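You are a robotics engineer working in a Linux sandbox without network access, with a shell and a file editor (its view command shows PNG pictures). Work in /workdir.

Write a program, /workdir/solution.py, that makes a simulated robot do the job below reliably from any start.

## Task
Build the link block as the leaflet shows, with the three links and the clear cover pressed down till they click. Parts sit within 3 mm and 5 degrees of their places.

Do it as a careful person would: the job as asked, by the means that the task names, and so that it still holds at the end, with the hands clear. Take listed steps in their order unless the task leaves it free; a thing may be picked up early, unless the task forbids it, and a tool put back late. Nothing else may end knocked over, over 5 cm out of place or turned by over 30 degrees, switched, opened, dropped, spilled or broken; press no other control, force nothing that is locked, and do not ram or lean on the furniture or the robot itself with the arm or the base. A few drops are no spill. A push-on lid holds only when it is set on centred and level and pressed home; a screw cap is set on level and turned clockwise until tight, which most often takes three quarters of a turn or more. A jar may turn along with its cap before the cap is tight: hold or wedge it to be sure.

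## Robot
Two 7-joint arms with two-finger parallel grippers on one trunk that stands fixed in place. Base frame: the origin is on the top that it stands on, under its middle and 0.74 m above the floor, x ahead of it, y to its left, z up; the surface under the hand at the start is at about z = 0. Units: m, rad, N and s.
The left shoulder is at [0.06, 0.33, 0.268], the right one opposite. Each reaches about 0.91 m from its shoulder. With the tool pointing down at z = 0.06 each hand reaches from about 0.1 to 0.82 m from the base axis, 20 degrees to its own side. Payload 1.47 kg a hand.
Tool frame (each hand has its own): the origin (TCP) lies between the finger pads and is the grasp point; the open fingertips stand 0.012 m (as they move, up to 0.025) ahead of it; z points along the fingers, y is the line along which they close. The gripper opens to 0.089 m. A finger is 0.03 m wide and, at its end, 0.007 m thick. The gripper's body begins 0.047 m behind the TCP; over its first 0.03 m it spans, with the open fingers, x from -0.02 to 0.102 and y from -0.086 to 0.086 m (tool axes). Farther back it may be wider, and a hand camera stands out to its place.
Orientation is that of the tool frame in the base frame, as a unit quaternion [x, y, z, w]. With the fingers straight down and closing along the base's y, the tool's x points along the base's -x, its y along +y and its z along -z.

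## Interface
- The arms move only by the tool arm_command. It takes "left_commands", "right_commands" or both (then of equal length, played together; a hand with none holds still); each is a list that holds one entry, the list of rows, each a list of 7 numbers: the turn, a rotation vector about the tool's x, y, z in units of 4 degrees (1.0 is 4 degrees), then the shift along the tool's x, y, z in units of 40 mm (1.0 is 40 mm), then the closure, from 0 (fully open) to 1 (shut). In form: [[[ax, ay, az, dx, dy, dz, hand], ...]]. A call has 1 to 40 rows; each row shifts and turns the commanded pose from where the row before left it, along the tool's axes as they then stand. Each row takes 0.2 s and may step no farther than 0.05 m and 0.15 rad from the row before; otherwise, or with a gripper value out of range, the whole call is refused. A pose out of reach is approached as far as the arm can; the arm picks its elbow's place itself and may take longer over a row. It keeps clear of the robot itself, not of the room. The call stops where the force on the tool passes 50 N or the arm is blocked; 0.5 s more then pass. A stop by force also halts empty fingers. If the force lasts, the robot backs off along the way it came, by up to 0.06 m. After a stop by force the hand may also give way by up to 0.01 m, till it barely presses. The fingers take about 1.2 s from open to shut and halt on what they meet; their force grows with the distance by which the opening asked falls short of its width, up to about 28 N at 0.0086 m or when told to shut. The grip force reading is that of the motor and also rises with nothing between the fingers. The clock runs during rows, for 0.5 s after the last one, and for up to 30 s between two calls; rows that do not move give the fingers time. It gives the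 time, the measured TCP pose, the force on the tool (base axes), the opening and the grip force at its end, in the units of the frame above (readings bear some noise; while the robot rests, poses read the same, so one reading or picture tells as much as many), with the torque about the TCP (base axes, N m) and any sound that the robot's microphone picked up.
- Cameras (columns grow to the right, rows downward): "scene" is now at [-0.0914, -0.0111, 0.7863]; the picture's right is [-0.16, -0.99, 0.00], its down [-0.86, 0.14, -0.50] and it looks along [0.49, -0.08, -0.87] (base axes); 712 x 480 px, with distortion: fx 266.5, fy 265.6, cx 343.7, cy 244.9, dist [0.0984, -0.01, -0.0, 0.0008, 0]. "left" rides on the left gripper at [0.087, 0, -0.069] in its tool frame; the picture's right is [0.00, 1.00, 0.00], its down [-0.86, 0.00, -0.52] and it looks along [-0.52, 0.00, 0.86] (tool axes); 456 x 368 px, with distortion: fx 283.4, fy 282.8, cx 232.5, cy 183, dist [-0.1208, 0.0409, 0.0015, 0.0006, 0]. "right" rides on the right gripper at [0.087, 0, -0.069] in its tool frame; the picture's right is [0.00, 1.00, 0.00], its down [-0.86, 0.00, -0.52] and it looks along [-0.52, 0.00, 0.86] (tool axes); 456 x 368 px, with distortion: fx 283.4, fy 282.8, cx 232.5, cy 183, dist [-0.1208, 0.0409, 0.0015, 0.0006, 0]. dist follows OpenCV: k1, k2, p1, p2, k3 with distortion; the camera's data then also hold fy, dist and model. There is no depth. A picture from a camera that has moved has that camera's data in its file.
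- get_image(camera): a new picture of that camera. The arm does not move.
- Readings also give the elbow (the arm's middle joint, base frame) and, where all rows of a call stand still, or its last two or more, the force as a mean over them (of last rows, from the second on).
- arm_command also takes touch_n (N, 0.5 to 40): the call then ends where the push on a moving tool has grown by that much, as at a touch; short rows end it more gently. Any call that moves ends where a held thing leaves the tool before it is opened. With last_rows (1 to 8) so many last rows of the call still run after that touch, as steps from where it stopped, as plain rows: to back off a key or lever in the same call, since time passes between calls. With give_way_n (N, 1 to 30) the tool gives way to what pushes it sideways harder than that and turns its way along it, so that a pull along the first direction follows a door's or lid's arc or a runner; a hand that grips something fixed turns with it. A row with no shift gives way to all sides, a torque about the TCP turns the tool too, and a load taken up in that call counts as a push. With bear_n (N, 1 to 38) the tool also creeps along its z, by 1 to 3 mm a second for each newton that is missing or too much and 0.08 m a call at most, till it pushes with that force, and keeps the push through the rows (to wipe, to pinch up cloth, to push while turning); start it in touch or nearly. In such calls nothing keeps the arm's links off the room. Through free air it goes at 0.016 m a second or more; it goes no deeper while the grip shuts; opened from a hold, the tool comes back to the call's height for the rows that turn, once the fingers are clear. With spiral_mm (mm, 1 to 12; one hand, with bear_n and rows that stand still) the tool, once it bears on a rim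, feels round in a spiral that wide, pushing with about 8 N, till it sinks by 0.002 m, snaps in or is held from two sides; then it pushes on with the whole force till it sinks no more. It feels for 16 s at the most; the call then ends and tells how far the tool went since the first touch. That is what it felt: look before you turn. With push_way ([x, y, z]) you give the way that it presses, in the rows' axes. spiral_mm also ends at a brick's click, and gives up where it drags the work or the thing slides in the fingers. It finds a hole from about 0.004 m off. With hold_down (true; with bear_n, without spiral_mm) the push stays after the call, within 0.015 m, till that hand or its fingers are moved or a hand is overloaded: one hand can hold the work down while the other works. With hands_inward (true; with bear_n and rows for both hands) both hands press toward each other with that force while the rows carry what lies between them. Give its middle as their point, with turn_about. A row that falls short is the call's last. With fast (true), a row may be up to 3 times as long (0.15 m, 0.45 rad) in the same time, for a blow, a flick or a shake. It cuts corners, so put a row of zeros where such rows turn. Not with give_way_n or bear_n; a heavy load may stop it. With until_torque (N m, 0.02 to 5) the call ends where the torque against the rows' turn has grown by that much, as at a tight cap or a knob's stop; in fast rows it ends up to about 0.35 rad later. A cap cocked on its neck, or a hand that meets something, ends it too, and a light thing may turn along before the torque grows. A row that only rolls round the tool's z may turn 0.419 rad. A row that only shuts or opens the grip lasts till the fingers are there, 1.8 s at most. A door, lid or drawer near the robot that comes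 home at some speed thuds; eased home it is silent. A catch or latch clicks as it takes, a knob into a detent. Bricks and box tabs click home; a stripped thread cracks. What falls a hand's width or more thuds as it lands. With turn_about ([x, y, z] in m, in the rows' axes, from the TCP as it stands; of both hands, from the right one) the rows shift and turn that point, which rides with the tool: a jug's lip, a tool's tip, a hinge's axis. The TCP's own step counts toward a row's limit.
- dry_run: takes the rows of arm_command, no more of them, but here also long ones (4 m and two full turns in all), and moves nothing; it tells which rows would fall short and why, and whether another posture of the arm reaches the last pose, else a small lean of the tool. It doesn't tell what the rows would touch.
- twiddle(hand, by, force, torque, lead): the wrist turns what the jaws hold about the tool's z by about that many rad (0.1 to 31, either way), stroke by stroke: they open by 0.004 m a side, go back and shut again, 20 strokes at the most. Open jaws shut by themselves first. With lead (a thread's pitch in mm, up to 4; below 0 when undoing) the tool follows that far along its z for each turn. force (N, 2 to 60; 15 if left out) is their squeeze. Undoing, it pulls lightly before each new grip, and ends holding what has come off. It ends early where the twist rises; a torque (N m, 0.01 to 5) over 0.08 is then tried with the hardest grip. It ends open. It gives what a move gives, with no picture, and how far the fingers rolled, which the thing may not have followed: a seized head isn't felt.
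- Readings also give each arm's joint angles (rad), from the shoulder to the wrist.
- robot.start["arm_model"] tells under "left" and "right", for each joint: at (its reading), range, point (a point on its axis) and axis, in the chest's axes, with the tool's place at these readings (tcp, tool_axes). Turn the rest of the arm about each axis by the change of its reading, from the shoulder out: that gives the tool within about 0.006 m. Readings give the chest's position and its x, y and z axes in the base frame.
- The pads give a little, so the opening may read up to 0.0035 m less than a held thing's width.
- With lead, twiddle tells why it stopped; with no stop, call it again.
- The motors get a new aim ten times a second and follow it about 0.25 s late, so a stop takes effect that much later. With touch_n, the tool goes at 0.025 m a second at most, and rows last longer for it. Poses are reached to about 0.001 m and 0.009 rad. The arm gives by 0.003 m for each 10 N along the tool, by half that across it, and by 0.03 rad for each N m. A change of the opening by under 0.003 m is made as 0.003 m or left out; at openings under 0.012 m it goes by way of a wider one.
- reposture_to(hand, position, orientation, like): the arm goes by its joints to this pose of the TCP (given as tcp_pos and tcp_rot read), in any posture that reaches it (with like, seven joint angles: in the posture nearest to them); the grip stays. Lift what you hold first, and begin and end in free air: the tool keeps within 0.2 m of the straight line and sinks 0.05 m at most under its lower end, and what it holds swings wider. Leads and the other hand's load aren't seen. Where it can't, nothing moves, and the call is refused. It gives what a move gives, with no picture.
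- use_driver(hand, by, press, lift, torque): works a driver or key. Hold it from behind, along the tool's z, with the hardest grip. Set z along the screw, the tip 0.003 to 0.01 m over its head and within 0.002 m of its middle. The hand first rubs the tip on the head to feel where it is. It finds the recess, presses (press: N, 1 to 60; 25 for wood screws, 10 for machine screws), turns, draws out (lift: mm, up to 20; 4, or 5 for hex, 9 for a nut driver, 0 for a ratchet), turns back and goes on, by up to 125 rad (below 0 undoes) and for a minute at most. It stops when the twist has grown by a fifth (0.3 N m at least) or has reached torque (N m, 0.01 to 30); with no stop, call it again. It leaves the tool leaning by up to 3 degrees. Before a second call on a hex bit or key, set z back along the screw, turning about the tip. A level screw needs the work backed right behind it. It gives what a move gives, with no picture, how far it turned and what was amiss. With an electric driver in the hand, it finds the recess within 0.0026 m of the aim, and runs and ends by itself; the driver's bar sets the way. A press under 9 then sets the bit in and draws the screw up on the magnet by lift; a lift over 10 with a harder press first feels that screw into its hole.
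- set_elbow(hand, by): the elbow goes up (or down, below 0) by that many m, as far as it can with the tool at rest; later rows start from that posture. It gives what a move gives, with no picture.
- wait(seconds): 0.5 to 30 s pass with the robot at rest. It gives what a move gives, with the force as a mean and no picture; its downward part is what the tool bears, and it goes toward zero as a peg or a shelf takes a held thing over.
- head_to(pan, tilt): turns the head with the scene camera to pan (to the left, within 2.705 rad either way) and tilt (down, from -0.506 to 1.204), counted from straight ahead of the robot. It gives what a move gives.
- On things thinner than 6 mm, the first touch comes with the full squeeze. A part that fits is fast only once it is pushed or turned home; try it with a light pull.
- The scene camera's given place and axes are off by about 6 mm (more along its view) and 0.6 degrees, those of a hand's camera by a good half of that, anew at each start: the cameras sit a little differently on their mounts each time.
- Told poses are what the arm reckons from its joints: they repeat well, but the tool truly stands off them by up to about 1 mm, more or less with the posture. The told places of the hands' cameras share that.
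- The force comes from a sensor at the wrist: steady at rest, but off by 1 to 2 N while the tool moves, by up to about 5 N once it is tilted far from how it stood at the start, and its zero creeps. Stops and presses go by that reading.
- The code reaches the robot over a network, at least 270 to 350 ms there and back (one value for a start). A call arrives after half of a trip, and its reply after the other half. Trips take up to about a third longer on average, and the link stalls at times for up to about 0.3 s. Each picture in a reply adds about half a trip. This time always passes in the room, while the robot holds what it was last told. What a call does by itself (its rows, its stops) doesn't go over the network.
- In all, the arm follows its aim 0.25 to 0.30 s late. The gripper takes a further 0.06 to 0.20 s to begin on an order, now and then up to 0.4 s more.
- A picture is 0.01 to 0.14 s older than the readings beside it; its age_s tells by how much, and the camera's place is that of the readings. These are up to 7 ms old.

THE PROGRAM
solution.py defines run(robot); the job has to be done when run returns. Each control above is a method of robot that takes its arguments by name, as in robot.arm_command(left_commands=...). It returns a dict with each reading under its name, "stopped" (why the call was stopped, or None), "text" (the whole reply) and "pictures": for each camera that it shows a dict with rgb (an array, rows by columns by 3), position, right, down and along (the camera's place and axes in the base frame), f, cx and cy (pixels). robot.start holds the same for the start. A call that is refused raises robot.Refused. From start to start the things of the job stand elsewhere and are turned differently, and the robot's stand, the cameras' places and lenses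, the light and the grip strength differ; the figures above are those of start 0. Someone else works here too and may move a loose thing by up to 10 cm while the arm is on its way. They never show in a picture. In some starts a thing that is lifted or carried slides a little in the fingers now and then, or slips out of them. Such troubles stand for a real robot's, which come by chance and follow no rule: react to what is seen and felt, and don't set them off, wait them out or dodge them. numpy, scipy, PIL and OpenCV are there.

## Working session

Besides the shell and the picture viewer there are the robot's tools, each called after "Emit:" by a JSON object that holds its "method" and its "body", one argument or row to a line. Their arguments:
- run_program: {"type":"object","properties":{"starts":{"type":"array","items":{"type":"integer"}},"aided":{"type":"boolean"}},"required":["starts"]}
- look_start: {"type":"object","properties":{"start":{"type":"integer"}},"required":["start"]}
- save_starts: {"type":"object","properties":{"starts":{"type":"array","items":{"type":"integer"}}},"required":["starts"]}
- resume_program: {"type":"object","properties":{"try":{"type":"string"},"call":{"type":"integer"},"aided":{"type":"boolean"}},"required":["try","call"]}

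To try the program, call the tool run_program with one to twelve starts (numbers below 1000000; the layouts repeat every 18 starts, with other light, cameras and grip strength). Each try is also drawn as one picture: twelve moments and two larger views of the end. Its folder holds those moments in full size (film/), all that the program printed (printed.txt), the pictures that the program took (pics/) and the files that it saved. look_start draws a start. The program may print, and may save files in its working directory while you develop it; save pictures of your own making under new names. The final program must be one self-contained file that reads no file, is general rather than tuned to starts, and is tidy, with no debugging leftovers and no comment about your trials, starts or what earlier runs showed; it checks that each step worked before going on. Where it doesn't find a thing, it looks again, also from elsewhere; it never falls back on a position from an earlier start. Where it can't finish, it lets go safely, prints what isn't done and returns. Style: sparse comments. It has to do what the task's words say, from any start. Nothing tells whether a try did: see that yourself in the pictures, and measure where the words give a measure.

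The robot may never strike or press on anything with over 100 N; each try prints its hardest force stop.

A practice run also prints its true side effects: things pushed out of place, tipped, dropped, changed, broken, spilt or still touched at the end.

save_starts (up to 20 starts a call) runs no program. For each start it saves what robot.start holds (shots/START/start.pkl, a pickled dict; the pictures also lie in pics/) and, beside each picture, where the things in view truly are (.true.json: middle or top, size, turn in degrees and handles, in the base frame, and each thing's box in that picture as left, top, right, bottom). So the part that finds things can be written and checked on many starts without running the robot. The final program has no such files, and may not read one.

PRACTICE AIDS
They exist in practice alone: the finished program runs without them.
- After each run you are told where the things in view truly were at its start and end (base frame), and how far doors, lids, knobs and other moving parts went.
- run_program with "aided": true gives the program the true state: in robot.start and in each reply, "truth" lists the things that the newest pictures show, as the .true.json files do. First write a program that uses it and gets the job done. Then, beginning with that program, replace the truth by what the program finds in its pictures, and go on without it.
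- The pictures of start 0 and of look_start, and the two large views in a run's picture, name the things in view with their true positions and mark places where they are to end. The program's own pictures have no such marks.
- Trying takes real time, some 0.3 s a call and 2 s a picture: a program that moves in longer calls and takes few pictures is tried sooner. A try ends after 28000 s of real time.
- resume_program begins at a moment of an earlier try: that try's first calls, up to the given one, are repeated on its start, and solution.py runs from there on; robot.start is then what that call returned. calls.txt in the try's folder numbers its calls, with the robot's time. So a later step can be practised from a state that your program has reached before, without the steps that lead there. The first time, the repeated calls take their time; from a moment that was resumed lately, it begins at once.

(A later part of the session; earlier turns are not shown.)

Emit:
{"method": "run_program", "body": {
  "starts": [109,110,114,115,116,123,124,125]
}}

```text
start 109: the program ran to its end; ended at 699 s after 328 calls; force stops 0; side effects: none; picture: runs/026_start109/film.png
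truly, at the start (base frame, m): link block base middle [0.242, -0.153, 0.014], turned -136.0 degrees; large fork terminal middle [0.173, 0.293, 0.025], turned -171.0 degrees; large fork terminal middle [0.212, 0.15, 0.029], turned 21.0 degrees; large fork terminal middle [0.382, 0.006, 0.025], turned -126.0 degrees; large fork terminal middle [0.214, 0.289, 0.025], turned 4.0 degrees; large fork terminal middle [0.307, 0.012, 0.025], turned 86.0 degrees; large fork terminal middle [0.393, 0.08, 0.025], turned -7.0 degrees; blue barrier middle [0.241, -0.408, 0.041], turned -93.0 degrees; blue barrier middle [0.237, -0.498, 0.041], turned -93.0 degrees; copper link middle [0.427, 0.254, 0.007], turned 28.0 degrees; copper link middle [0.336, 0.151, 0.022], turned -90.0 degrees; copper link middle [0.252, -0.001, 0.007], turned -91.0 degrees; clear cover middle [0.356, -0.492, 0.062], turned 78.0 degrees; link block leaflet middle [0.55, -0.137, 0.133], turned -92.0 degrees; black parts board middle [0.28, 0.15, 0.009], turned -90.0 degrees; black parts board middle [0.291, -0.457, 0.009], turned -93.0 degrees
truly, at the end (base frame, m): link block base middle [0.242, -0.153, 0.014], turned -136.0 degrees; large fork terminal middle [0.189, -0.173, 0.037], turned -45.0 degrees; large fork terminal middle [0.264, -0.1, 0.037], turned -46.0 degrees; large fork terminal middle [0.22, -0.204, 0.037], turned -46.0 degrees; large fork terminal middle [0.226, -0.137, 0.037], turned -46.0 degrees; large fork terminal middle [0.294, -0.132, 0.037], turned 134.0 degrees; large fork terminal middle [0.257, -0.168, 0.037], turned -46.0 degrees; blue barrier middle [0.223, -0.17, 0.049], turned -136.0 degrees; blue barrier middle [0.261, -0.134, 0.049], turned -136.0 degrees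; copper link middle [0.242, -0.153, 0.066], turned 44.0 degrees; copper link middle [0.279, -0.116, 0.066], turned -136.0 degrees; copper link middle [0.205, -0.189, 0.066], turned -136.0 degrees; clear cover middle [0.242, -0.153, 0.061], turned 44.0 degrees; duster middle [0.271, -0.684, 0.017], its own corners [[0.335, -0.754, 0.001], [0.371, -0.677, 0.009], [0.181, -0.639, 0.001], [0.21, -0.776, 0.001]], 27% lying open; black parts board middle [0.29, -0.456, 0.009], turned -93.0 degrees; door lever middle [0.722, 0.662, 0.281], turned to -0.0 degrees (shut 0.0, open 40.0)
truly, parts that move: door lever turns from 0 (shut) to 40 (open) degrees: -0 at the start, -0 to -0 on the way, -0 at the end
The link block is built.

start 110: the program ran to its end; ended at 868 s after 368 calls; force stops 0; side effects: none; picture: runs/026_start110/film.png
truly, at the start (base frame, m): link block base middle [0.245, 0.006, 0.014], turned -167.0 degrees; large fork terminal middle [0.169, 0.225, 0.025], turned -60.0 degrees; large fork terminal middle [0.212, 0.3, 0.029], turned 21.0 degrees; large fork terminal middle [0.286, 0.156, 0.025], turned -28.0 degrees; large fork terminal middle [0.194, 0.438, 0.025], turned 11.0 degrees; large fork terminal middle [0.394, 0.236, 0.025], turned 173.0 degrees; large fork terminal middle [0.168, 0.296, 0.025], turned -89.0 degrees; blue barrier middle [0.242, -0.201, 0.041], turned -80.0 degrees; blue barrier middle [0.258, -0.29, 0.041], turned -80.0 degrees; copper link middle [0.389, 0.13, 0.007], turned 116.0 degrees; copper link middle [0.336, 0.3, 0.022], turned -90.0 degrees; copper link middle [0.336, 0.225, 0.022], turned -90.0 degrees; clear cover middle [0.356, -0.193, 0.062], turned -94.0 degrees;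 link block leaflet middle [0.555, -0.05, 0.133], turned -91.0 degrees; black parts board middle [0.28, 0.3, 0.009], turned -90.0 degrees; black parts board middle [0.301, -0.238, 0.009], turned -80.0 degrees
truly, at the end (base frame, m): link block base middle [0.245, 0.007, 0.014], turned -166.0 degrees; large fork terminal middle [0.199, -0.027, 0.037], turned -76.0 degrees; large fork terminal middle [0.29, 0.04, 0.037], turned -76.0 degrees; large fork terminal middle [0.3, -0.002, 0.037], turned -76.0 degrees; large fork terminal middle [0.239, 0.028, 0.037], turned -76.0 degrees; large fork terminal middle [0.25, -0.015, 0.037], turned 103.0 degrees; large fork terminal middle [0.189, 0.016, 0.037], turned -75.0 degrees; blue barrier middle [0.219, 0.0, 0.049], turned -166.0 degrees; blue barrier middle [0.27, 0.013, 0.049], turned -166.0 degrees; copper link middle [0.194, -0.006, 0.066], turned 14.0 degrees; copper link middle [0.295, 0.019, 0.066], turned -167.0 degrees; copper link middle [0.245, 0.007, 0.066], turned 14.0 degrees; clear cover middle [0.245, 0.007, 0.061], turned -166.0 degrees; duster middle [0.271, -0.534, 0.017], its own corners [[0.335, -0.604, 0.001], [0.371, -0.527, 0.009], [0.181, -0.489, 0.001], [0.21, -0.626, 0.001]], 27% lying open; black parts board middle [0.278, 0.301, 0.009], turned -90.0 degrees
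The link block is built.

start 114: the program ran to its end; ended at 1023 s after 431 calls; force stops 0; side effects: none; picture: runs/026_start114/film.png
truly, at the start (base frame, m): link block base middle [0.236, 0.032, 0.014], turned 28.0 degrees; large fork terminal middle [0.165, 0.361, 0.025], turned 101.0 degrees; large fork terminal middle [0.168, 0.191, 0.025], turned 90.0 degrees; large fork terminal middle [0.266, 0.375, 0.029], turned -167.0 degrees; large fork terminal middle [0.271, 0.156, 0.025], turned -15.0 degrees; large fork terminal middle [0.166, 0.269, 0.025], turned 167.0 degrees; blue barrier middle [0.238, -0.257, 0.041], turned -86.0 degrees; blue barrier middle [0.244, -0.346, 0.041], turned -86.0 degrees; copper link middle [0.336, 0.376, 0.022], turned -90.0 degrees; copper link middle [0.336, 0.301, 0.022], turned -90.0 degrees; copper link middle [0.404, 0.213, 0.007], turned 170.0 degrees; clear cover middle [0.385, -0.347, 0.062], turned -156.0 degrees; link block leaflet middle [0.548, -0.006, 0.133], turned -88.0 degrees; black parts board middle [0.28, 0.3, 0.009], turned -90.0 degrees
truly, at the end (base frame, m): link block base middle [0.236, 0.032, 0.014], turned 28.0 degrees; large fork terminal middle [0.293, 0.037, 0.037], turned 118.0 degrees; large fork terminal middle [0.272, 0.075, 0.037], turned 118.0 degrees; large fork terminal middle [0.226, 0.051, 0.037], turned 118.0 degrees; large fork terminal middle [0.18, 0.026, 0.037], turned -62.0 degrees; large fork terminal middle [0.201, -0.013, 0.037], turned 118.0 degrees; blue barrier middle [0.213, 0.02, 0.049], turned -152.0 degrees; blue barrier middle [0.259, 0.044, 0.049], turned -152.0 degrees; copper link middle [0.236, 0.032, 0.066], turned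 -152.0 degrees; copper link middle [0.19, 0.007, 0.066], turned -152.0 degrees; copper link middle [0.282, 0.056, 0.066], turned 29.0 degrees; clear cover middle [0.236, 0.032, 0.061], turned -152.0 degrees; duster middle [0.271, -0.534, 0.017], its own corners [[0.335, -0.604, 0.001], [0.371, -0.527, 0.009], [0.181, -0.489, 0.001], [0.21, -0.626, 0.001]], 27% lying open; black parts board middle [0.293, -0.299, 0.009], turned -86.0 degrees; black parts board middle [0.279, 0.3, 0.009], turned -90.0 degrees
link: the link did not click
link: the link did not click
The link block is built.

start 115: the program ran to its end; ended at 767 s after 335 calls; force stops 0; side effects: none; picture: runs/026_start115/film.png
truly, at the start (base frame, m): link block base middle [0.35, -0.004, 0.014], turned 20.0 degrees; large fork terminal middle [0.219, 0.174, 0.025], turned 137.0 degrees; large fork terminal middle [0.262, 0.25, 0.029], turned 21.0 degrees; large fork terminal middle [0.238, 0.108, 0.025], turned 178.0 degrees; large fork terminal middle [0.375, 0.108, 0.025], turned -48.0 degrees; large fork terminal middle [0.424, 0.389, 0.025], turned -57.0 degrees; large fork terminal middle [0.316, 0.175, 0.029], turned -132.0 degrees; blue barrier middle [0.286, -0.297, 0.041], turned -91.0 degrees; blue barrier middle [0.285, -0.387, 0.041], turned -91.0 degrees; copper link middle [0.386, 0.325, 0.022], turned -90.0 degrees; copper link middle [0.461, 0.147, 0.007], turned -5.0 degrees; copper link middle [0.206, 0.236, 0.007], turned 11.0 degrees; clear cover middle [0.405, -0.223, 0.062], turned -108.0 degrees; black parts board middle [0.33, 0.25, 0.009], turned -90.0 degrees; link block leaflet middle [0.619, -0.087, 0.133], turned -89.0 degrees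; black parts board middle [0.338, -0.344, 0.009], turned -91.0 degrees
truly, at the end (base frame, m): link block base middle [0.35, -0.004, 0.014], turned 20.0 degrees; large fork terminal middle [0.358, -0.025, 0.037], turned 110.0 degrees; large fork terminal middle [0.407, -0.007, 0.037], turned -70.0 degrees; large fork terminal middle [0.294, -0.001, 0.037], turned -71.0 degrees; large fork terminal middle [0.309, -0.042, 0.037], turned -71.0 degrees; large fork terminal middle [0.392, 0.034, 0.037], turned -70.0 degrees; large fork terminal middle [0.343, 0.017, 0.037], turned -70.0 degrees; blue barrier middle [0.376, 0.005, 0.049], turned -160.0 degrees; blue barrier middle [0.327, -0.013, 0.049], turned -160.0 degrees; copper link middle [0.301, -0.022, 0.066], turned -161.0 degrees; copper link middle [0.35, -0.004, 0.066], turned -160.0 degrees; copper link middle [0.399, 0.014, 0.066], turned 20.0 degrees; clear cover middle [0.35, -0.004, 0.061], turned 20.0 degrees; duster middle [0.321, -0.584, 0.017], its own corners [[0.385, -0.653, 0.001], [0.421, -0.577, 0.009], [0.231, -0.539, 0.001], [0.26, -0.676, 0.001]], 27% lying open; black parts board middle [0.337, -0.344, 0.009], turned -91.0 degrees; black parts board middle [0.328, 0.25, 0.009], turned -90.0 degrees
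The link block is built.

start 116: the program ran to its end; ended at 1550 s after 597 calls; force stops 0; side effects: none; picture: runs/026_start116/film.png
truly, at the start (base frame, m): link block base middle [0.298, -0.149, 0.014], turned -32.0 degrees; large fork terminal middle [0.262, 0.225, 0.029], turned 20.0 degrees; large fork terminal middle [0.262, 0.15, 0.029], turned 21.0 degrees; large fork terminal middle [0.372, 0.009, 0.025], turned -34.0 degrees; large fork terminal middle [0.316, 0.225, 0.029], turned -167.0 degrees; large fork terminal middle [0.44, 0.008, 0.025], turned -86.0 degrees; large fork terminal middle [0.441, 0.206, 0.025], turned 57.0 degrees; blue barrier middle [0.318, -0.359, 0.041], turned -93.0 degrees; blue barrier middle [0.313, -0.449, 0.041], turned -93.0 degrees; copper link middle [0.37, 0.337, 0.007], turned -116.0 degrees; copper link middle [0.462, 0.134, 0.007], turned -1.0 degrees; copper link middle [0.386, 0.075, 0.022], turned -90.0 degrees; clear cover middle [0.463, -0.472, 0.062], turned -80.0 degrees; black parts board middle [0.33, 0.15, 0.009], turned -90.0 degrees; link block leaflet middle [0.607, -0.09, 0.133], turned -95.0 degrees; black parts board middle [0.367, -0.408, 0.009], turned -93.0 degrees
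truly, at the end (base frame, m): link block base middle [0.298, -0.149, 0.014], turned -32.0 degrees; large fork terminal middle [0.33, -0.195, 0.037], turned 57.0 degrees; large fork terminal middle [0.287, -0.168, 0.037], turned 57.0 degrees; large fork terminal middle [0.354, -0.158, 0.037], turned 58.0 degrees; large fork terminal middle [0.266, -0.103, 0.037], turned -122.0 degrees; large fork terminal middle [0.243, -0.14, 0.037], turned -122.0 degrees; blue barrier middle [0.321, -0.163, 0.049], turned -32.0 degrees; blue barrier middle [0.276, -0.135, 0.049], turned -32.0 degrees; copper link middle [0.254, -0.121, 0.066], turned 148.0 degrees; copper link middle [0.342, -0.177, 0.066], turned 148.0 degrees; copper link middle [0.298, -0.149, 0.066], turned 147.0 degrees; clear cover middle [0.298, -0.149, 0.061], turned 148.0 degrees; duster middle [0.321, -0.684, 0.017], its own corners [[0.385, -0.753, 0.001], [0.421, -0.677, 0.009], [0.231, -0.639, 0.001], [0.26, -0.776, 0.001]], 27% lying open; black parts board middle [0.366, -0.408, 0.009], turned -94.0 degrees
terminal: the left hand did not get where it should: stopped in row 1 (left hand): the held thing left the tool; the commanded pose is now the measured one
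link: the left hand did not get where it should: stopped in row 2 (left hand): the held thing left the tool; the commanded pose is now the measured one
link: the left hand did not get where it should: stopped in row 1 (left hand): the held thing left the tool; the commanded pose is now the measured one
link: the right hand did not get where it should: stopped in row 1 (right hand): the held thing left the tool; the commanded pose is now the measured one
link: the fingers did not close right on the link
barrier: the barrier has left the fingers
The link block is built.

start 123: the program ran to its end; ended at 670 s after 316 calls; force stops 0; side effects: none; picture: runs/026_start123/film.png
truly, at the start (base frame, m): link block base middle [0.352, -0.089, 0.014], turned -69.0 degrees; large fork terminal middle [0.366, 0.341, 0.025], turned -68.0 degrees; large fork terminal middle [0.444, 0.161, 0.025], turned -74.0 degrees; large fork terminal middle [0.215, 0.1, 0.025], turned 44.0 degrees; large fork terminal middle [0.217, 0.06, 0.025], turned -135.0 degrees; large fork terminal middle [0.216, 0.149, 0.025], turned -106.0 degrees; large fork terminal middle [0.426, 0.057, 0.025], turned 166.0 degrees; blue barrier middle [0.306, -0.329, 0.041], turned -97.0 degrees; blue barrier middle [0.295, -0.418, 0.041], turned -97.0 degrees; copper link middle [0.386, 0.276, 0.022], turned -90.0 degrees; copper link middle [0.452, 0.298, 0.007], turned -9.0 degrees; copper link middle [0.303, 0.045, 0.007], turned 107.0 degrees; clear cover middle [0.469, -0.415, 0.059], turned 5.0 degrees; link block leaflet middle [0.585, -0.043, 0.133], turned -91.0 degrees; black parts board middle [0.352, -0.381, 0.009], turned -97.0 degrees; black parts board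 middle [0.33, 0.2, 0.009], turned -90.0 degrees
truly, at the end (base frame, m): link block base middle [0.352, -0.089, 0.014], turned -69.0 degrees; large fork terminal middle [0.354, -0.033, 0.037], turned 21.0 degrees; large fork terminal middle [0.372, -0.082, 0.037], turned -159.0 degrees; large fork terminal middle [0.313, -0.048, 0.037], turned 20.0 degrees; large fork terminal middle [0.331, -0.097, 0.037], turned -159.0 degrees; large fork terminal middle [0.349, -0.146, 0.037], turned -159.0 degrees; large fork terminal middle [0.391, -0.13, 0.037], turned -160.0 degrees; blue barrier middle [0.343, -0.065, 0.049], turned -69.0 degrees; blue barrier middle [0.361, -0.113, 0.049], turned -69.0 degrees; copper link middle [0.333, -0.041, 0.066], turned -69.0 degrees; copper link middle [0.352, -0.089, 0.066], turned 111.0 degrees; copper link middle [0.37, -0.138, 0.066], turned 111.0 degrees; clear cover middle [0.352, -0.089, 0.061], turned -69.0 degrees; duster middle [0.321, -0.634, 0.017], its own corners [[0.385, -0.703, 0.001], [0.421, -0.627, 0.009], [0.231, -0.589, 0.001], [0.26, -0.726, 0.001]], 27% lying open; black parts board middle [0.35, -0.381, 0.009], turned -97.0 degrees
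The link block is built.

start 124: the program ran to its end; ended at 679 s after 321 calls; force stops 0; side effects: none; picture: runs/026_start124/film.png
truly, at the start (base frame, m): link block base middle [0.183, -0.108, 0.014], turned -165.0 degrees; large fork terminal middle [0.232, 0.295, 0.025], turned 89.0 degrees; large fork terminal middle [0.343, 0.192, 0.025], turned -145.0 degrees; large fork terminal middle [0.121, 0.036, 0.025], turned -83.0 degrees; large fork terminal middle [0.268, 0.292, 0.025], turned 136.0 degrees; large fork terminal middle [0.17, 0.006, 0.025], turned 12.0 degrees; large fork terminal middle [0.343, 0.28, 0.025], turned 148.0 degrees; blue barrier middle [0.19, -0.345, 0.041], turned -90.0 degrees; blue barrier middle [0.19, -0.435, 0.041], turned -90.0 degrees; copper link middle [0.224, -0.004, 0.007], turned -89.0 degrees; copper link middle [0.107, 0.164, 0.007], turned -9.0 degrees; copper link middle [0.286, 0.074, 0.022], turned -90.0 degrees; clear cover middle [0.322, -0.44, 0.062], turned -2.0 degrees; link block leaflet middle [0.509, -0.062, 0.133], turned -93.0 degrees; black parts board middle [0.242, -0.391, 0.009], turned -90.0 degrees; black parts board middle [0.23, 0.15, 0.009], turned -90.0 degrees
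truly, at the end (base frame, m): link block base middle [0.183, -0.108, 0.014], turned -165.0 degrees; large fork terminal middle [0.127, -0.1, 0.037], turned 105.0 degrees; large fork terminal middle [0.138, -0.142, 0.037], turned -76.0 degrees; large fork terminal middle [0.228, -0.073, 0.037], turned -75.0 degrees; large fork terminal middle [0.177, -0.086, 0.037], turned -76.0 degrees; large fork terminal middle [0.239, -0.116, 0.037], turned -75.0 degrees; large fork terminal middle [0.188, -0.129, 0.037], turned 105.0 degrees; blue barrier middle [0.208, -0.102, 0.049], turned 14.0 degrees; blue barrier middle [0.158, -0.114, 0.049], turned 15.0 degrees; copper link middle [0.183, -0.108, 0.066], turned -166.0 degrees; copper link middle [0.133, -0.121, 0.066], turned 15.0 degrees; copper link middle [0.233, -0.095, 0.066], turned 15.0 degrees; clear cover middle [0.183, -0.108, 0.061], turned -166.0 degrees; duster middle [0.221, -0.684, 0.017], its own corners [[0.285, -0.754, 0.001], [0.321, -0.677, 0.009], [0.131, -0.639, 0.001], [0.16, -0.776, 0.001]], 27% lying open; black parts board middle [0.242, -0.392, 0.009], turned -90.0 degrees; door lever middle [0.672, 0.662, 0.281], turned to -0.0 degrees (shut 0.0, open 40.0)
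truly, parts that move: door lever turns from 0 (shut) to 40 (open) degrees: -0 at the start, -0 to -0 on the way, -0 at the end
The link block is built.

start 125: the program ran to its end; ended at 960 s after 423 calls; force stops 0; side effects: none; picture: runs/026_start125/film.png
truly, at the start (base frame, m): link block base middle [0.295, -0.163, 0.014], turned 179.0 degrees; large fork terminal middle [0.394, 0.134, 0.025], turned -126.0 degrees; large fork terminal middle [0.388, 0.06, 0.025], turned 112.0 degrees; large fork terminal middle [0.166, 0.176, 0.025], turned -67.0 degrees; large fork terminal middle [0.17, 0.056, 0.025], turned -179.0 degrees; large fork terminal middle [0.196, 0.244, 0.025], turned -176.0 degrees; large fork terminal middle [0.167, 0.108, 0.025], turned -30.0 degrees; blue barrier middle [0.247, -0.432, 0.041], turned -88.0 degrees; blue barrier middle [0.25, -0.522, 0.041], turned -88.0 degrees; copper link middle [0.41, 0.264, 0.007], turned -174.0 degrees; copper link middle [0.336, 0.101, 0.022], turned -90.0 degrees; copper link middle [0.336, 0.026, 0.022], turned -90.0 degrees; clear cover middle [0.398, -0.53, 0.062], turned 108.0 degrees; link block leaflet middle [0.54, -0.17, 0.133], turned -96.0 degrees; black parts board middle [0.28, 0.1, 0.009], turned -90.0 degrees; black parts board middle [0.3, -0.476, 0.009], turned -88.0 degrees
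truly, at the end (base frame, m): link block base middle [0.295, -0.163, 0.014], turned 179.0 degrees; large fork terminal middle [0.294, -0.185, 0.037], turned -91.0 degrees; large fork terminal middle [0.242, -0.185, 0.037], turned 90.0 degrees; large fork terminal middle [0.295, -0.141, 0.037], turned -91.0 degrees; large fork terminal middle [0.346, -0.186, 0.037], turned -91.0 degrees; large fork terminal middle [0.243, -0.141, 0.037], turned -90.0 degrees; large fork terminal middle [0.347, -0.142, 0.037], turned -91.0 degrees; blue barrier middle [0.269, -0.163, 0.049], turned 179.0 degrees; blue barrier middle [0.321, -0.163, 0.049], turned -1.0 degrees; copper link middle [0.243, -0.163, 0.066], turned 0.0 degrees; copper link middle [0.347, -0.164, 0.066], turned -1.0 degrees; copper link middle [0.295, -0.163, 0.066], turned -1.0 degrees; clear cover middle [0.295, -0.163, 0.061], turned 179.0 degrees; black parts board middle [0.3, -0.476, 0.009], turned -88.0 degrees; duster middle [0.271, -0.734, 0.017], its own corners [[0.335, -0.804, 0.001], [0.371, -0.727, 0.009], [0.181, -0.689, 0.001], [0.21, -0.826, 0.001]], 27% lying open; door lever middle [0.722, 0.612, 0.281], turned to -0.0 degrees (shut 0.0, open 40.0)
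truly, parts that move: door lever turns from 0 (shut) to 40 (open) degrees: -0 at the start, -0 to -0 on the way, -0 at the end
terminal: the left hand did not get where it should: stopped in row 1 (left hand): the held thing left the tool; the commanded pose is now the measured one
barrier: the barrier has left the fingers
The link block is built.
```

```bash
cd /workdir && cp -r dev dev_bak026; for r in runs/026_*; do echo $r; grep -A8 "offered" $r/notes.txt | grep -E "offered|touch|press" | cut -c1-120; done; sed -n '/inspect/,$p' runs/026_start114/notes.txt | cut -c1-200
```

```text
runs/026_start109
186/406   offered (-0.4 -0.3 3.3|0.2 -0.2 0.3) 1.41
197/428   touch -1.0 (-0.3 0.5 -1.0|-0.2 0.5 -0.1) [-2.5 -1.7  7.9]
198/430   press -2.2 [-9.  -2.1 21.3] snap
222/475   offered (-0.3 0.5 -0.9|1.4 0.5 0.6) 1.09
234/498   touch 1.2 (0.0 0.4 1.1|0.2 0.2 0.0) [-0.4  0.8 -1.6]
235/500   press 1.1 [-10.1  -8.6  22.6] snap
runs/026_start110
194/422   offered (0.3 0.4 -0.8|1.5 0.3 0.4) 1.23
206/446   touch 2.0 (0.4 0.3 2.0|-0.1 -0.0 0.3) [ 1.7  1.2 -0.8]
207/448   press 1.9 [-3.6 -7.8 21.1] snap
runs/026_start114
192/437   offered (1.1 -0.1 -1.1|1.5 0.6 -0.1) 1.18
203/459   touch 3.0 (0.3 0.6 3.0|0.3 0.2 -0.1) [ 0.7 -0.6  1.3]
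204/461   press 1.4 [-2.9 -5.6 20.9] 
212/474   press (4.2 2.2 0.1|0.1 -0.9 -0.0) [ 0.3 -8.1 26.1] 
runs/026_start115
180/418   offered (0.9 -0.1 -1.4|2.4 0.3 -0.7) 1.32
192/440   touch 3.6 (0.5 0.2 3.6|0.2 0.4 -0.0) [0.5 0.2 0.8]
193/442   press 2.2 [-6.3 -2.7 22.4] snap
216/486   offered (0.5 -0.1 -3.3|1.1 0.5 -0.0) 1.17
229/512   touch 4.1 (0.5 0.3 4.1|0.1 0.0 0.5) [0.3 1.1 1.3]
230/514   press 2.9 [-7.8 -6.1 22.7] snap
runs/026_start116
344/918   offered (-0.3 0.7 -0.0|0.4 0.1 0.2) 1.3
355/939   touch 1.7 (-0.7 -0.7 1.8|0.4 -0.4 0.3) [-1.9 -3.1  1.1]
356/941   press 1.5 [-6.  -9.  21.5] snap
419/1109   offered (-0.4 1.7 0.6|-1.2 0.3 0.2) 1.31
431/1132   touch 0.2 (-0.4 -1.3 0.2|-0.5 0.2 -0.1) [-1.8 -1.9  0.7]
432/1134   press -0.1 [-7.5 -9.8 23.4] snap
454/1194   offered (-0.3 -1.3 -0.3|1.0 -0.2 -1.2) 1.16
467/1225   touch 3.0 (0.4 0.3 3.0|0.1 0.2 0.2) [-0.7  0.7  0.3]
468/1227   press 1.6 [-4.4 12.2 23.4] snap
runs/026_start123
183/397   offered (0.5 -1.9 0.3|-0.1 0.1 0.4) 1.19
195/419   touch 2.0 (1.1 0.5 2.0|-0.1 0.2 0.2) [-0.3 -0.9  1.9]
196/421   press 0.7 [-7.8 -6.4 22.6] snap
218/470   offered (1.1 0.6 -0.8|0.3 0.6 0.1) 1.13
230/494   touch 3.2 (0.5 -0.0 3.2|0.0 0.0 0.2) [-0.6 -0.6  1.4]
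231/496   press 1.8 [-7.9 -4.1 22.2] snap
runs/026_start124
184/404   offered (0.5 -0.5 4.1|-0.8 0.0 -0.5) 1.33
196/428   touch -0.9 (0.2 -0.0 -0.9|0.1 0.0 -0.0) [ 0.2 -1.4  1. ]
197/430   press -2.3 [-3.4 -9.8 22.5] snap
221/472   offered (0.2 1.0 -0.2|-1.2 0.5 -0.1) 1.19
232/499   touch 2.4 (-0.1 0.4 2.4|0.2 -0.2 0.3) [-0.5  0.   0.9]
233/501   press 1.3 [-7.  -7.7 21.6] snap
runs/026_start125
239/546   offered (0.3 0.2 0.2|-0.5 0.2 -0.6) 1.33
251/569   touch -1.6 (0.7 0.9 -1.6|0.1 0.3 0.3) [-0.6  0.7  0.8]
252/571   press -2.7 [-5.7 -3.3 21. ] snap
326/742   offered (0.3 -0.1 0.7|1.2 0.2 -0.2) 1.42
340/769   touch 19.0 (1.2 -0.8 19.0|0.2 -0.4 0.1) [-0.9 -0.6  0.4]
138/319 inspect 3
138/319   base (0.2 -0.0 0.0|0.0 0.0 0.0) 0.7
138/319   seated (0.1 -0.1 0.2|0.0 0.0 -0.0) 1.53
138/319   seated (0.1 0.1 -0.0|0.0 0.0 0.2) 1.53
138/319   seated (-0.2 -0.1 0.4|0.0 0.0 -1.3) 1.49
138/319   seated (0.1 -0.1 0.6|0.0 0.0 0.2) 1.53
138/319   seated (0.2 0.0 -0.0|0.0 0.0 -1.4) 1.5
138/319   seated (-0.0 0.3 -0.1|0.0 0.0 -1.1) 1.53
138/319 take link left T14+ [336. 300.  22.]
141/327   part (0.4 -1.3 0.0|0.0 0.0 -0.4) 1.36
144/333   grip w 13.9 (0.2 0.5 -0.5|-0.0 -0.3 -0.1) [-0.3  1.1  0.8]
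147/338   base (0.1 -0.1 0.0|0.0 0.0 -0.0) 0.68
149/342   above (-0.6 0.2 0.2|-0.1 0.1 -0.1)
150/344   touch 1.2 (-0.4 -0.6 1.2|0.4 -0.4 -0.1) [-1.7  0.3  1.4]
151/347   press 0.0 [-5.8  6.4 20.2] snap
154/352 take link left T14+ [337. 375.  22.]
157/356   part (-0.5 -0.8 0.0|0.0 0.0 -0.4) 1.4
160/362   grip w 13.9 (-0.5 0.3 -0.5|-0.3 -0.0 0.1) [-0.4  0.   0.3]
164/367   base (-0.0 -0.1 0.0|0.0 0.0 0.0) 0.67
166/372   above (0.1 0.4 -0.1|0.0 -0.2 -0.1)
167/374   touch 1.4 (-0.3 -0.1 1.4|0.1 -0.2 -0.1) [-0.5  0.2  0.7]
168/376   press 0.2 [-5.9  7.4 19.1] snap
178/399   examined link 3 1.43 ('(0.1 0.3 0.0|-0.0 0.0 -0.1)', [404.0, 212.0, 7.0], [-1.0, 0.0, 0.0])
178/399 take link left S44+/-15 [404. 212.   7.]
182/411   part (-0.1 -0.2 0.4|-0.3 0.2 0.3) 1.44
185/418   grip w 43.9 (0.9 -0.7 0.1|0.2 0.4 -0.1) [-0.4  0.3  0.4]
186/419 meeting cost 1.84 grip T14+ [360. 150. 140.] [0.0, -0.79, -0.61]
192/437   offered (1.1 -0.1 -1.1|1.5 0.6 -0.1) 1.18
195/443   grip w 13.9 (0.2 0.1 -0.7|-0.1 0.0 -0.0) [ 1.  -0.4  1.7]
200/452   base (-1.4 0.8 0.0|0.0 0.0 0.1) 0.65
202/457   above (0.1 -0.1 -0.3|0.0 -0.2 -0.1)
203/459   touch 3.0 (0.3 0.6 3.0|0.3 0.2 -0.1) [ 0.7 -0.6  1.3]
204/461   press 1.4 [-2.9 -5.6 20.9] 
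208/466   base (0.0 -0.1 0.0|0.0 0.0 -0.0) 0.6
211/472   fingertips (0.6 -0.1 -0.1|0.2 -0.4 -0.0)
212/474   press (4.2 2.2 0.1|0.1 -0.9 -0.0) [ 0.3 -8.1 26.1] 
213/477   press (5.3 3.2 0.1|0.1 -0.9 -0.0) [ -0.3 -10.8  35.6] 
215/479 TROUBLE the link did not click 
239/543   base (0.5 -0.5 0.0|0.0 0.0 -0.1) 0.66
239/543 survey [('l?', np.float64(1.33), [280.0, 57.0, 66.0], 0), ('b', np.float64(1.68), [244.0, -346.0, 41.0], 0), ('b', np.float64(1.67), [238.0, -256.0, 41.0], 0), ('c?', np.float64(1.64), [384.0,
246/579   examined link 3 1.26 ('(0.1 0.5 0.0|0.0 0.0 0.7)', [280.0, 58.0, 66.0], [0.0, 0.0, 1.0])
246/579 take link left T14- [280.  58.  66.]
249/590   part (1.7 -0.1 0.5|0.1 -3.8 0.1) 1.34
252/596   grip w 13.9 (0.2 -0.6 0.4|-0.2 0.3 0.0) [-1.3 -0.1  0.6]
259/611 inspect 3
259/611   base (0.7 0.2 0.0|0.0 0.0 0.0) 0.66
259/611   seated (-0.2 0.1 0.1|0.0 0.0 -0.3) 1.45
259/611   seated (-0.3 0.1 0.4|0.0 0.0 0.4) 1.52
261/615   base (0.3 -0.3 0.0|0.0 0.0 0.0) 0.68
263/619   above (-0.1 -0.8 -0.5|0.2 -0.0 -0.1)
264/622   touch 1.8 (0.9 -0.1 1.8|-0.4 -0.1 0.3) [-1.1 -0.2  0.3]
265/624   press -0.3 [-5.7  3.2 21.3] 
269/629   base (-0.3 -0.1 0.0|0.0 0.0 -0.0) 0.59
272/635   fingertips (0.4 -0.3 -0.2|-0.1 0.2 -0.1)
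273/638   press (2.2 -0.5 -0.3|0.1 0.1 -0.1) [-7.7  8.9 28.3] 
274/640   press (2.4 -0.5 -0.4|0.3 -0.0 -0.1) [-9.3 11.5 36. ] 
276/643 TROUBLE the link did not click 
301/690   base (-0.6 0.2 0.0|0.0 0.0 0.0) 0.63
301/690 survey [('l?', np.float64(1.3), [283.0, 52.0, 66.0], 0), ('b', np.float64(1.62), [244.0, -346.0, 41.0], 0), ('b', np.float64(1.59), [238.0, -258.0, 42.0], 3), ('c?', np.float64(1.67), [385.0, 
309/725   examined link 3 1.34 ('(0.6 0.2 0.0|0.0 0.0 0.5)', [283.0, 52.0, 66.0], [0.0, 0.0, 1.0])
309/725 take link left T14- [283.  52.  66.]
312/736   part (1.1 0.2 0.1|0.6 -2.2 -0.1) 1.35
315/742   grip w 13.9 (-0.8 -0.8 -0.0|-0.1 0.0 -0.0) [-1.2 -0.1  0.5]
322/757 inspect 3
322/757   base (0.7 0.0 0.0|0.0 0.0 -0.0) 0.66
322/757   seated (-0.1 -0.0 0.5|0.0 0.0 -0.4) 1.47
322/757   seated (-0.1 0.0 0.2|0.0 0.0 0.4) 1.51
324/761   base (-0.2 -0.3 0.0|0.0 0.0 -0.0) 0.67
326/765   above (0.1 -0.5 -0.5|-0.1 -0.1 -0.1)
327/768   touch 1.4 (-0.5 0.9 1.4|-0.1 0.4 0.3) [-1.6  0.9  1.4]
328/770   press -0.1 [-7.6 10.  20.9] snap
331/774 take barrier right T4+/15 [ 238. -258.   42.]
336/786   part (1.7 0.8 0.0|0.0 -0.0 0.3) 1.66
340/793   grip w 4.1 (0.5 -0.2 -0.0|0.0 -0.3 0.2) [ 0.8 -1.7  0.8]
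343/797   base (-1.2 1.0 0.0|0.0 0.0 0.1) 0.68
345/803   above (0.0 -1.1 -0.2|-0.1 0.1 0.1)
346/805   touch 17.0 (1.0 0.9 17.0|0.2 -0.1 0.2) [ 0.8 -1.8  1. ]
347/807    bears 33 [-0.1 -0.5  2.5] -0.3 [-25.4  -1.5]
348/810    bears 55 [-0.8 -0.4  2.8] -0.2 [-22.9  -1.3]
349/813    bears 31 [ 0.6 -0.2  2.9] -0.4 [-27.2  -1.3]
350/816    bears -10 [-0.3  0.1  1.1] -0.4 [-25.7  -1.3]
351/818    bears 18 [ 0.4 -0.3  2.6] -0.5 [-25.    0.1]
352/820    bears 2 [-0.6  0.5  3.2] -0.5 [-25.2  -1.1]
353/823    bears 24 [-0.2  0.9  2.7] -0.5 [-25.4  -1.8]
354/825    bears 10 [ 0.3 -1.8 -0.2] -2.7 [-23.6  -3. ]
356/831   press 0.9 [ 1.3 -5.6 15. ] 
360/836   base (-0.1 -0.5 0.0|0.0 0.0 0.1) 0.7
360/836   seated (0.3 0.3 -0.4|0.0 0.0 0.0) 1.46
360/836 take barrier right T4+/15 [ 244. -346.   41.]
363/846   part (2.6 0.6 0.0|0.0 0.0 -0.1) 1.66
366/852   grip w 4.1 (-0.4 0.6 -0.7|-0.2 -0.2 0.4) [ 0.7 -1.4  0.9]
370/864   base (0.1 0.3 0.0|0.0 0.0 -0.1) 0.73
372/870   above (-0.1 -0.1 -0.9|0.4 0.3 -0.2)
373/872   touch -0.2 (1.5 -0.5 -0.2|-0.4 -0.3 -0.1) [ 2.2 -6.   7.8]
377/876   base (-0.2 0.2 0.0|0.0 0.0 -0.1) 0.73
377/876   seated (0.1 0.2 -0.8|0.0 0.0 0.0) 1.55
385/901 inspect 3
385/901   base (1.5 -0.7 0.0|0.0 0.0 -0.0) 0.65
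385/901   seated (0.2 0.2 1.1|0.0 0.0 0.0) 1.37
385/901   seated (-0.2 0.4 0.8|0.0 0.0 0.0) 1.37
393/927   examined cover 3 1.53 ('(-0.8 -0.1 -0.5|0.1 0.1 -0.4)', [384.0, -347.0, 61.0], [-0.01, -1.0, -0.01])
393/927 take cover right T27+/45 [ 384. -347.   61.]
396/941   part (-0.0 -0.0 0.1|-0.1 0.0 0.0) 1.44
399/948   grip w 28.1 (-0.1 -0.2 -0.4|0.0 -0.3 -0.2) [ 0.7 -1.1  0.4]
401/950   swing (14.6 -0.5 10.8|0.2 11.6 0.6) 0.63
401/950 set down right [ 292.  -302.1  135. ] [0.0, 0.55, -0.84]
403/954   swing (5.9 2.9 3.9|-2.1 4.9 -1.8) 0.62
403/954 set down right [ 294.6 -299.1  135.4] [-0.03, 0.47, -0.88]
405/959   touch 2.2
414/979   examined cover 3 1.4 ('(0.5 1.1 0.8|-0.0 -0.5 -0.9)', [293.0, -299.0, 71.0], [0.01, 0.0, 1.0])
414/979 take cover right T27+ [ 293. -299.   71.]
417/990   part (0.1 -0.2 0.1|-0.1 -0.1 -0.1) 1.41
420/996   grip w 27.1 (-1.0 0.2 0.2|0.2 -0.3 -0.0) [ 0.4 -1.5  0.4]
423/1001   base (-1.5 0.6 0.0|0.0 0.0 0.1) 0.61
425/1007   above (0.4 -0.6 0.6|-0.1 -0.1 -0.2)
426/1010   touch 1.7 (-0.6 0.2 1.7|-0.1 -0.1 0.2) [ 0.6 -1.9 -1. ]
427/1012   press 0.5 [ -3.8 -10.9  17.8] snap
```

```bash
cd /workdir && sed -n '203,204p;264,265p;327,328p' runs/026_start114/log.txt | cut -c1-330; echo; sed -n '282,283p' runs/025_start111/log.txt | cut -c1-330; echo;  sed -n '261,262p' runs/025_start119/log.txt | cut -c1-330; cat dev/rp.py | head -50
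```

```text
203 arm_command {'right_commands': '6 rows sum [-0.04, -0.01, -0.01, -0.0, 0.0, 0.59] c=1.00', 'touch_n': 10} t=458.9 [281.7  56.7  97.2] q[0.61, 0.13, 0.44, 2.31, -0.08, 0.71, 2.18] w=13.9 F[ 0.7 -0.6  1.3] stopped in row 6 (right hand): the force on the tool changed by as much as was asked; the commanded pose now lies on the r
204 arm_command {'right_commands': '6 rows sum [0.0, 0.0, 0.0, 0.0, 0.0, 0.0] c=1.00', 'bear_n': 22, 'push_way': [0.01, -0.0, 1.0]} t=461.1 [282.5  58.6  95.6] q[0.62, 0.14, 0.44, 2.3, -0.09, 0.71, 2.19] w=13.9 F[-2.9 -5.6 20.9] 
264 arm_command {'left_commands': '6 rows sum [0.03, -0.04, -0.03, 0.01, 0.01, 0.59] c=1.00', 'touch_n': 10} t=621.6 [283.6  55.5  94.9] q[0.02, -0.23, 0.88, 2.63, 0.29, 0.68, 2.74] w=13.9 F[-1.1 -0.2  0.3] stopped in row 6 (left hand): the force on the tool changed by as much as was asked; the commanded pose now lies on the row
265 arm_command {'left_commands': '6 rows sum [0.0, 0.0, 0.0, 0.0, 0.0, 0.0] c=1.00', 'bear_n': 22, 'push_way': [0.0, 0.0, 1.0]} t=623.7 [284.3  54.2  92.8] q[0.02, -0.22, 0.89, 2.62, 0.28, 0.68, 2.75] w=13.9 F[-5.7  3.2 21.3] 
327 arm_command {'left_commands': '6 rows sum [0.01, 0.03, -0.02, 0.01, 0.0, 0.59] c=1.00', 'touch_n': 10} t=767.5 [282.4  55.3  94.9] q[0.1, -0.21, 0.8, 2.63, 0.25, 0.68, 2.77] w=13.9 F[-1.6  0.9  1.4] stopped in row 6 (left hand): the force on the tool changed by as much as was asked; the commanded pose now lies on the row's l
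328 arm_command {'left_commands': '6 rows sum [0.0, 0.0, 0.0, 0.0, 0.0, 0.0] c=1.00', 'bear_n': 22, 'push_way': [-0.0, 0.01, 1.0]} t=769.6 [282.4  55.4  93.4] q[0.1, -0.2, 0.81, 2.63, 0.24, 0.68, 2.78] w=13.9 F[-7.6 10.  20.9] heard: snap

282 arm_command {'right_commands': '6 rows sum [0.02, -0.09, -0.08, 0.17, 0.01, 0.58] c=1.00', 'touch_n': 10} t=652.4 [ 235.4 -136.7   93.2] q[0.59, -0.39, 0.09, 2.84, 0.36, 0.85, 0.81] w=14.0 F[ 0.4  0.  -0.5] 
283 arm_command {'right_commands': '6 rows sum [0.0, 0.0, 0.0, 0.0, 0.0, 0.0] c=1.00', 'bear_n': 22, 'push_way': [0.27, 0.0, 0.96]} t=654.5 [ 236.4 -135.9   92.5] q[0.59, -0.38, 0.09, 2.83, 0.36, 0.85, 0.81] w=14.0 F[-6.1 -4.  21.6] 

261 arm_command {'right_commands': '6 rows sum [0.02, 0.03, -0.05, 0.02, -0.01, 0.58] c=1.00', 'touch_n': 10} t=592.5 [237.6 -14.5  90.3] q[-0.43, -1.0, 1.44, 2.52, 1.12, 1.19, -1.61] w=14.1 F[ 0.5  0.  -0.3] 
262 arm_command {'right_commands': '6 rows sum [0.0, 0.0, 0.0, 0.0, 0.0, 0.0] c=1.00', 'bear_n': 22, 'push_way': [-0.0, -0.0, 1.0]} t=594.6 [238.7 -13.8  88.8] q[-0.43, -1.0, 1.44, 2.51, 1.12, 1.18, -1.61] w=14.1 F[-3.7 -4.1 21.1] 
# replay helper: calls(run) -> list of (n,name,kw,reply); view(run,n)
import os,sys,pickle,glob,time
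sys.path.insert(0,'/workdir/dev')
from mont import mont
exec(compile(open('/workdir/solution.py').read(),'/workdir/solution.py','exec'))
def note(*a): print(*a)
def calls(run):
    f=open(glob.glob(f'/workdir/runs/{run}*/replies.pkl')[0],'rb'); out=[]
    while True:
        try: out.append(pickle.load(f))
        except (EOFError,pickle.UnpicklingError): return out
class R0:
    def __init__(s,start): s.start=start
class Replay:
    def __init__(s,run):
        s.C=calls(run); s.dir=glob.glob(f'/workdir/runs/{run}*/')[0]; s.fix={}
        for l in open(s.dir+'notes.txt'):
            if 'calibrated' in l:
                t=[float(x) for x in l.split('[')[1].split(']')[0].split()]; r=eval('['+l.split('[')[2].split(']')[0]+']')
                s.fix[l.split()[2]]=shift(*np.array(t)*MM)@spin(np.radians(r))
        s.A={h:Arm(R0(s.C[0][2]),h) for h in('left','right')}; s.A['left'].other,s.A['right'].other=s.A['right'],s.A['left']
        for h,a in s.A.items(): a.camera_fix=s.fix.get(h,np.eye(4))
    def at(s,n):
        r=next(c[2] for c in s.C[n::-1] if isinstance(c[2],dict) and 'left_tcp_pos' in c[2])
        for a in s.A.values(): a.read(r)
    def view(s,n):
        s.at(n); h=s.C[n][1]['camera']; p=s.C[n][2]['pictures'][h]; v=View(p,s.A[h]); v.raw=p['rgb']; return v
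def draw(v,things,z=2,crop=None):
    im=cv2.resize(v.raw[...,::-1],None,fx=z,fy=z,interpolation=cv2.INTER_CUBIC)
    for t in things:
        p,r,o,s=v.edges(t,bodies_near(t,things),2)
        if not len(p): continue
        h=(s*np.exp(-.5*(o/.8)**2)).max(1)
        for (x,y),g in zip(v.project(p),h):
            cv2.circle(im,(int((x+.5)*z*8-4),int((y+.5)*z*8-4)),7,(255,255,0) if g>.4 else (255,0,255),-1,cv2.LINE_AA,3)
    if crop is not None:
        x0,x1,y0,y1=crop; im=im[y0*z:y1*z,x0*z:x1*z]
    return im[::-1,::-1].copy()
if __name__=='__main__':
    R=Replay(sys.argv[1]); ims=[]
    crop=eval(sys.argv[5]) if len(sys.argv)>5 else None
    for n in eval(sys.argv[2]):
        if n>=len(R.C) or R.C[n][0]!='get_image': continue
        im=draw(R.view(n),[],2,crop); cv2.putText(im,f"{n} {R.C[n][1]['camera']}",(3,24),0,0.9,(0,255,255),2); ims.append(im)
    mont(ims,'/workdir/tmp/v.png',int(sys.argv[3]),float(sys.argv[4])/2)
```

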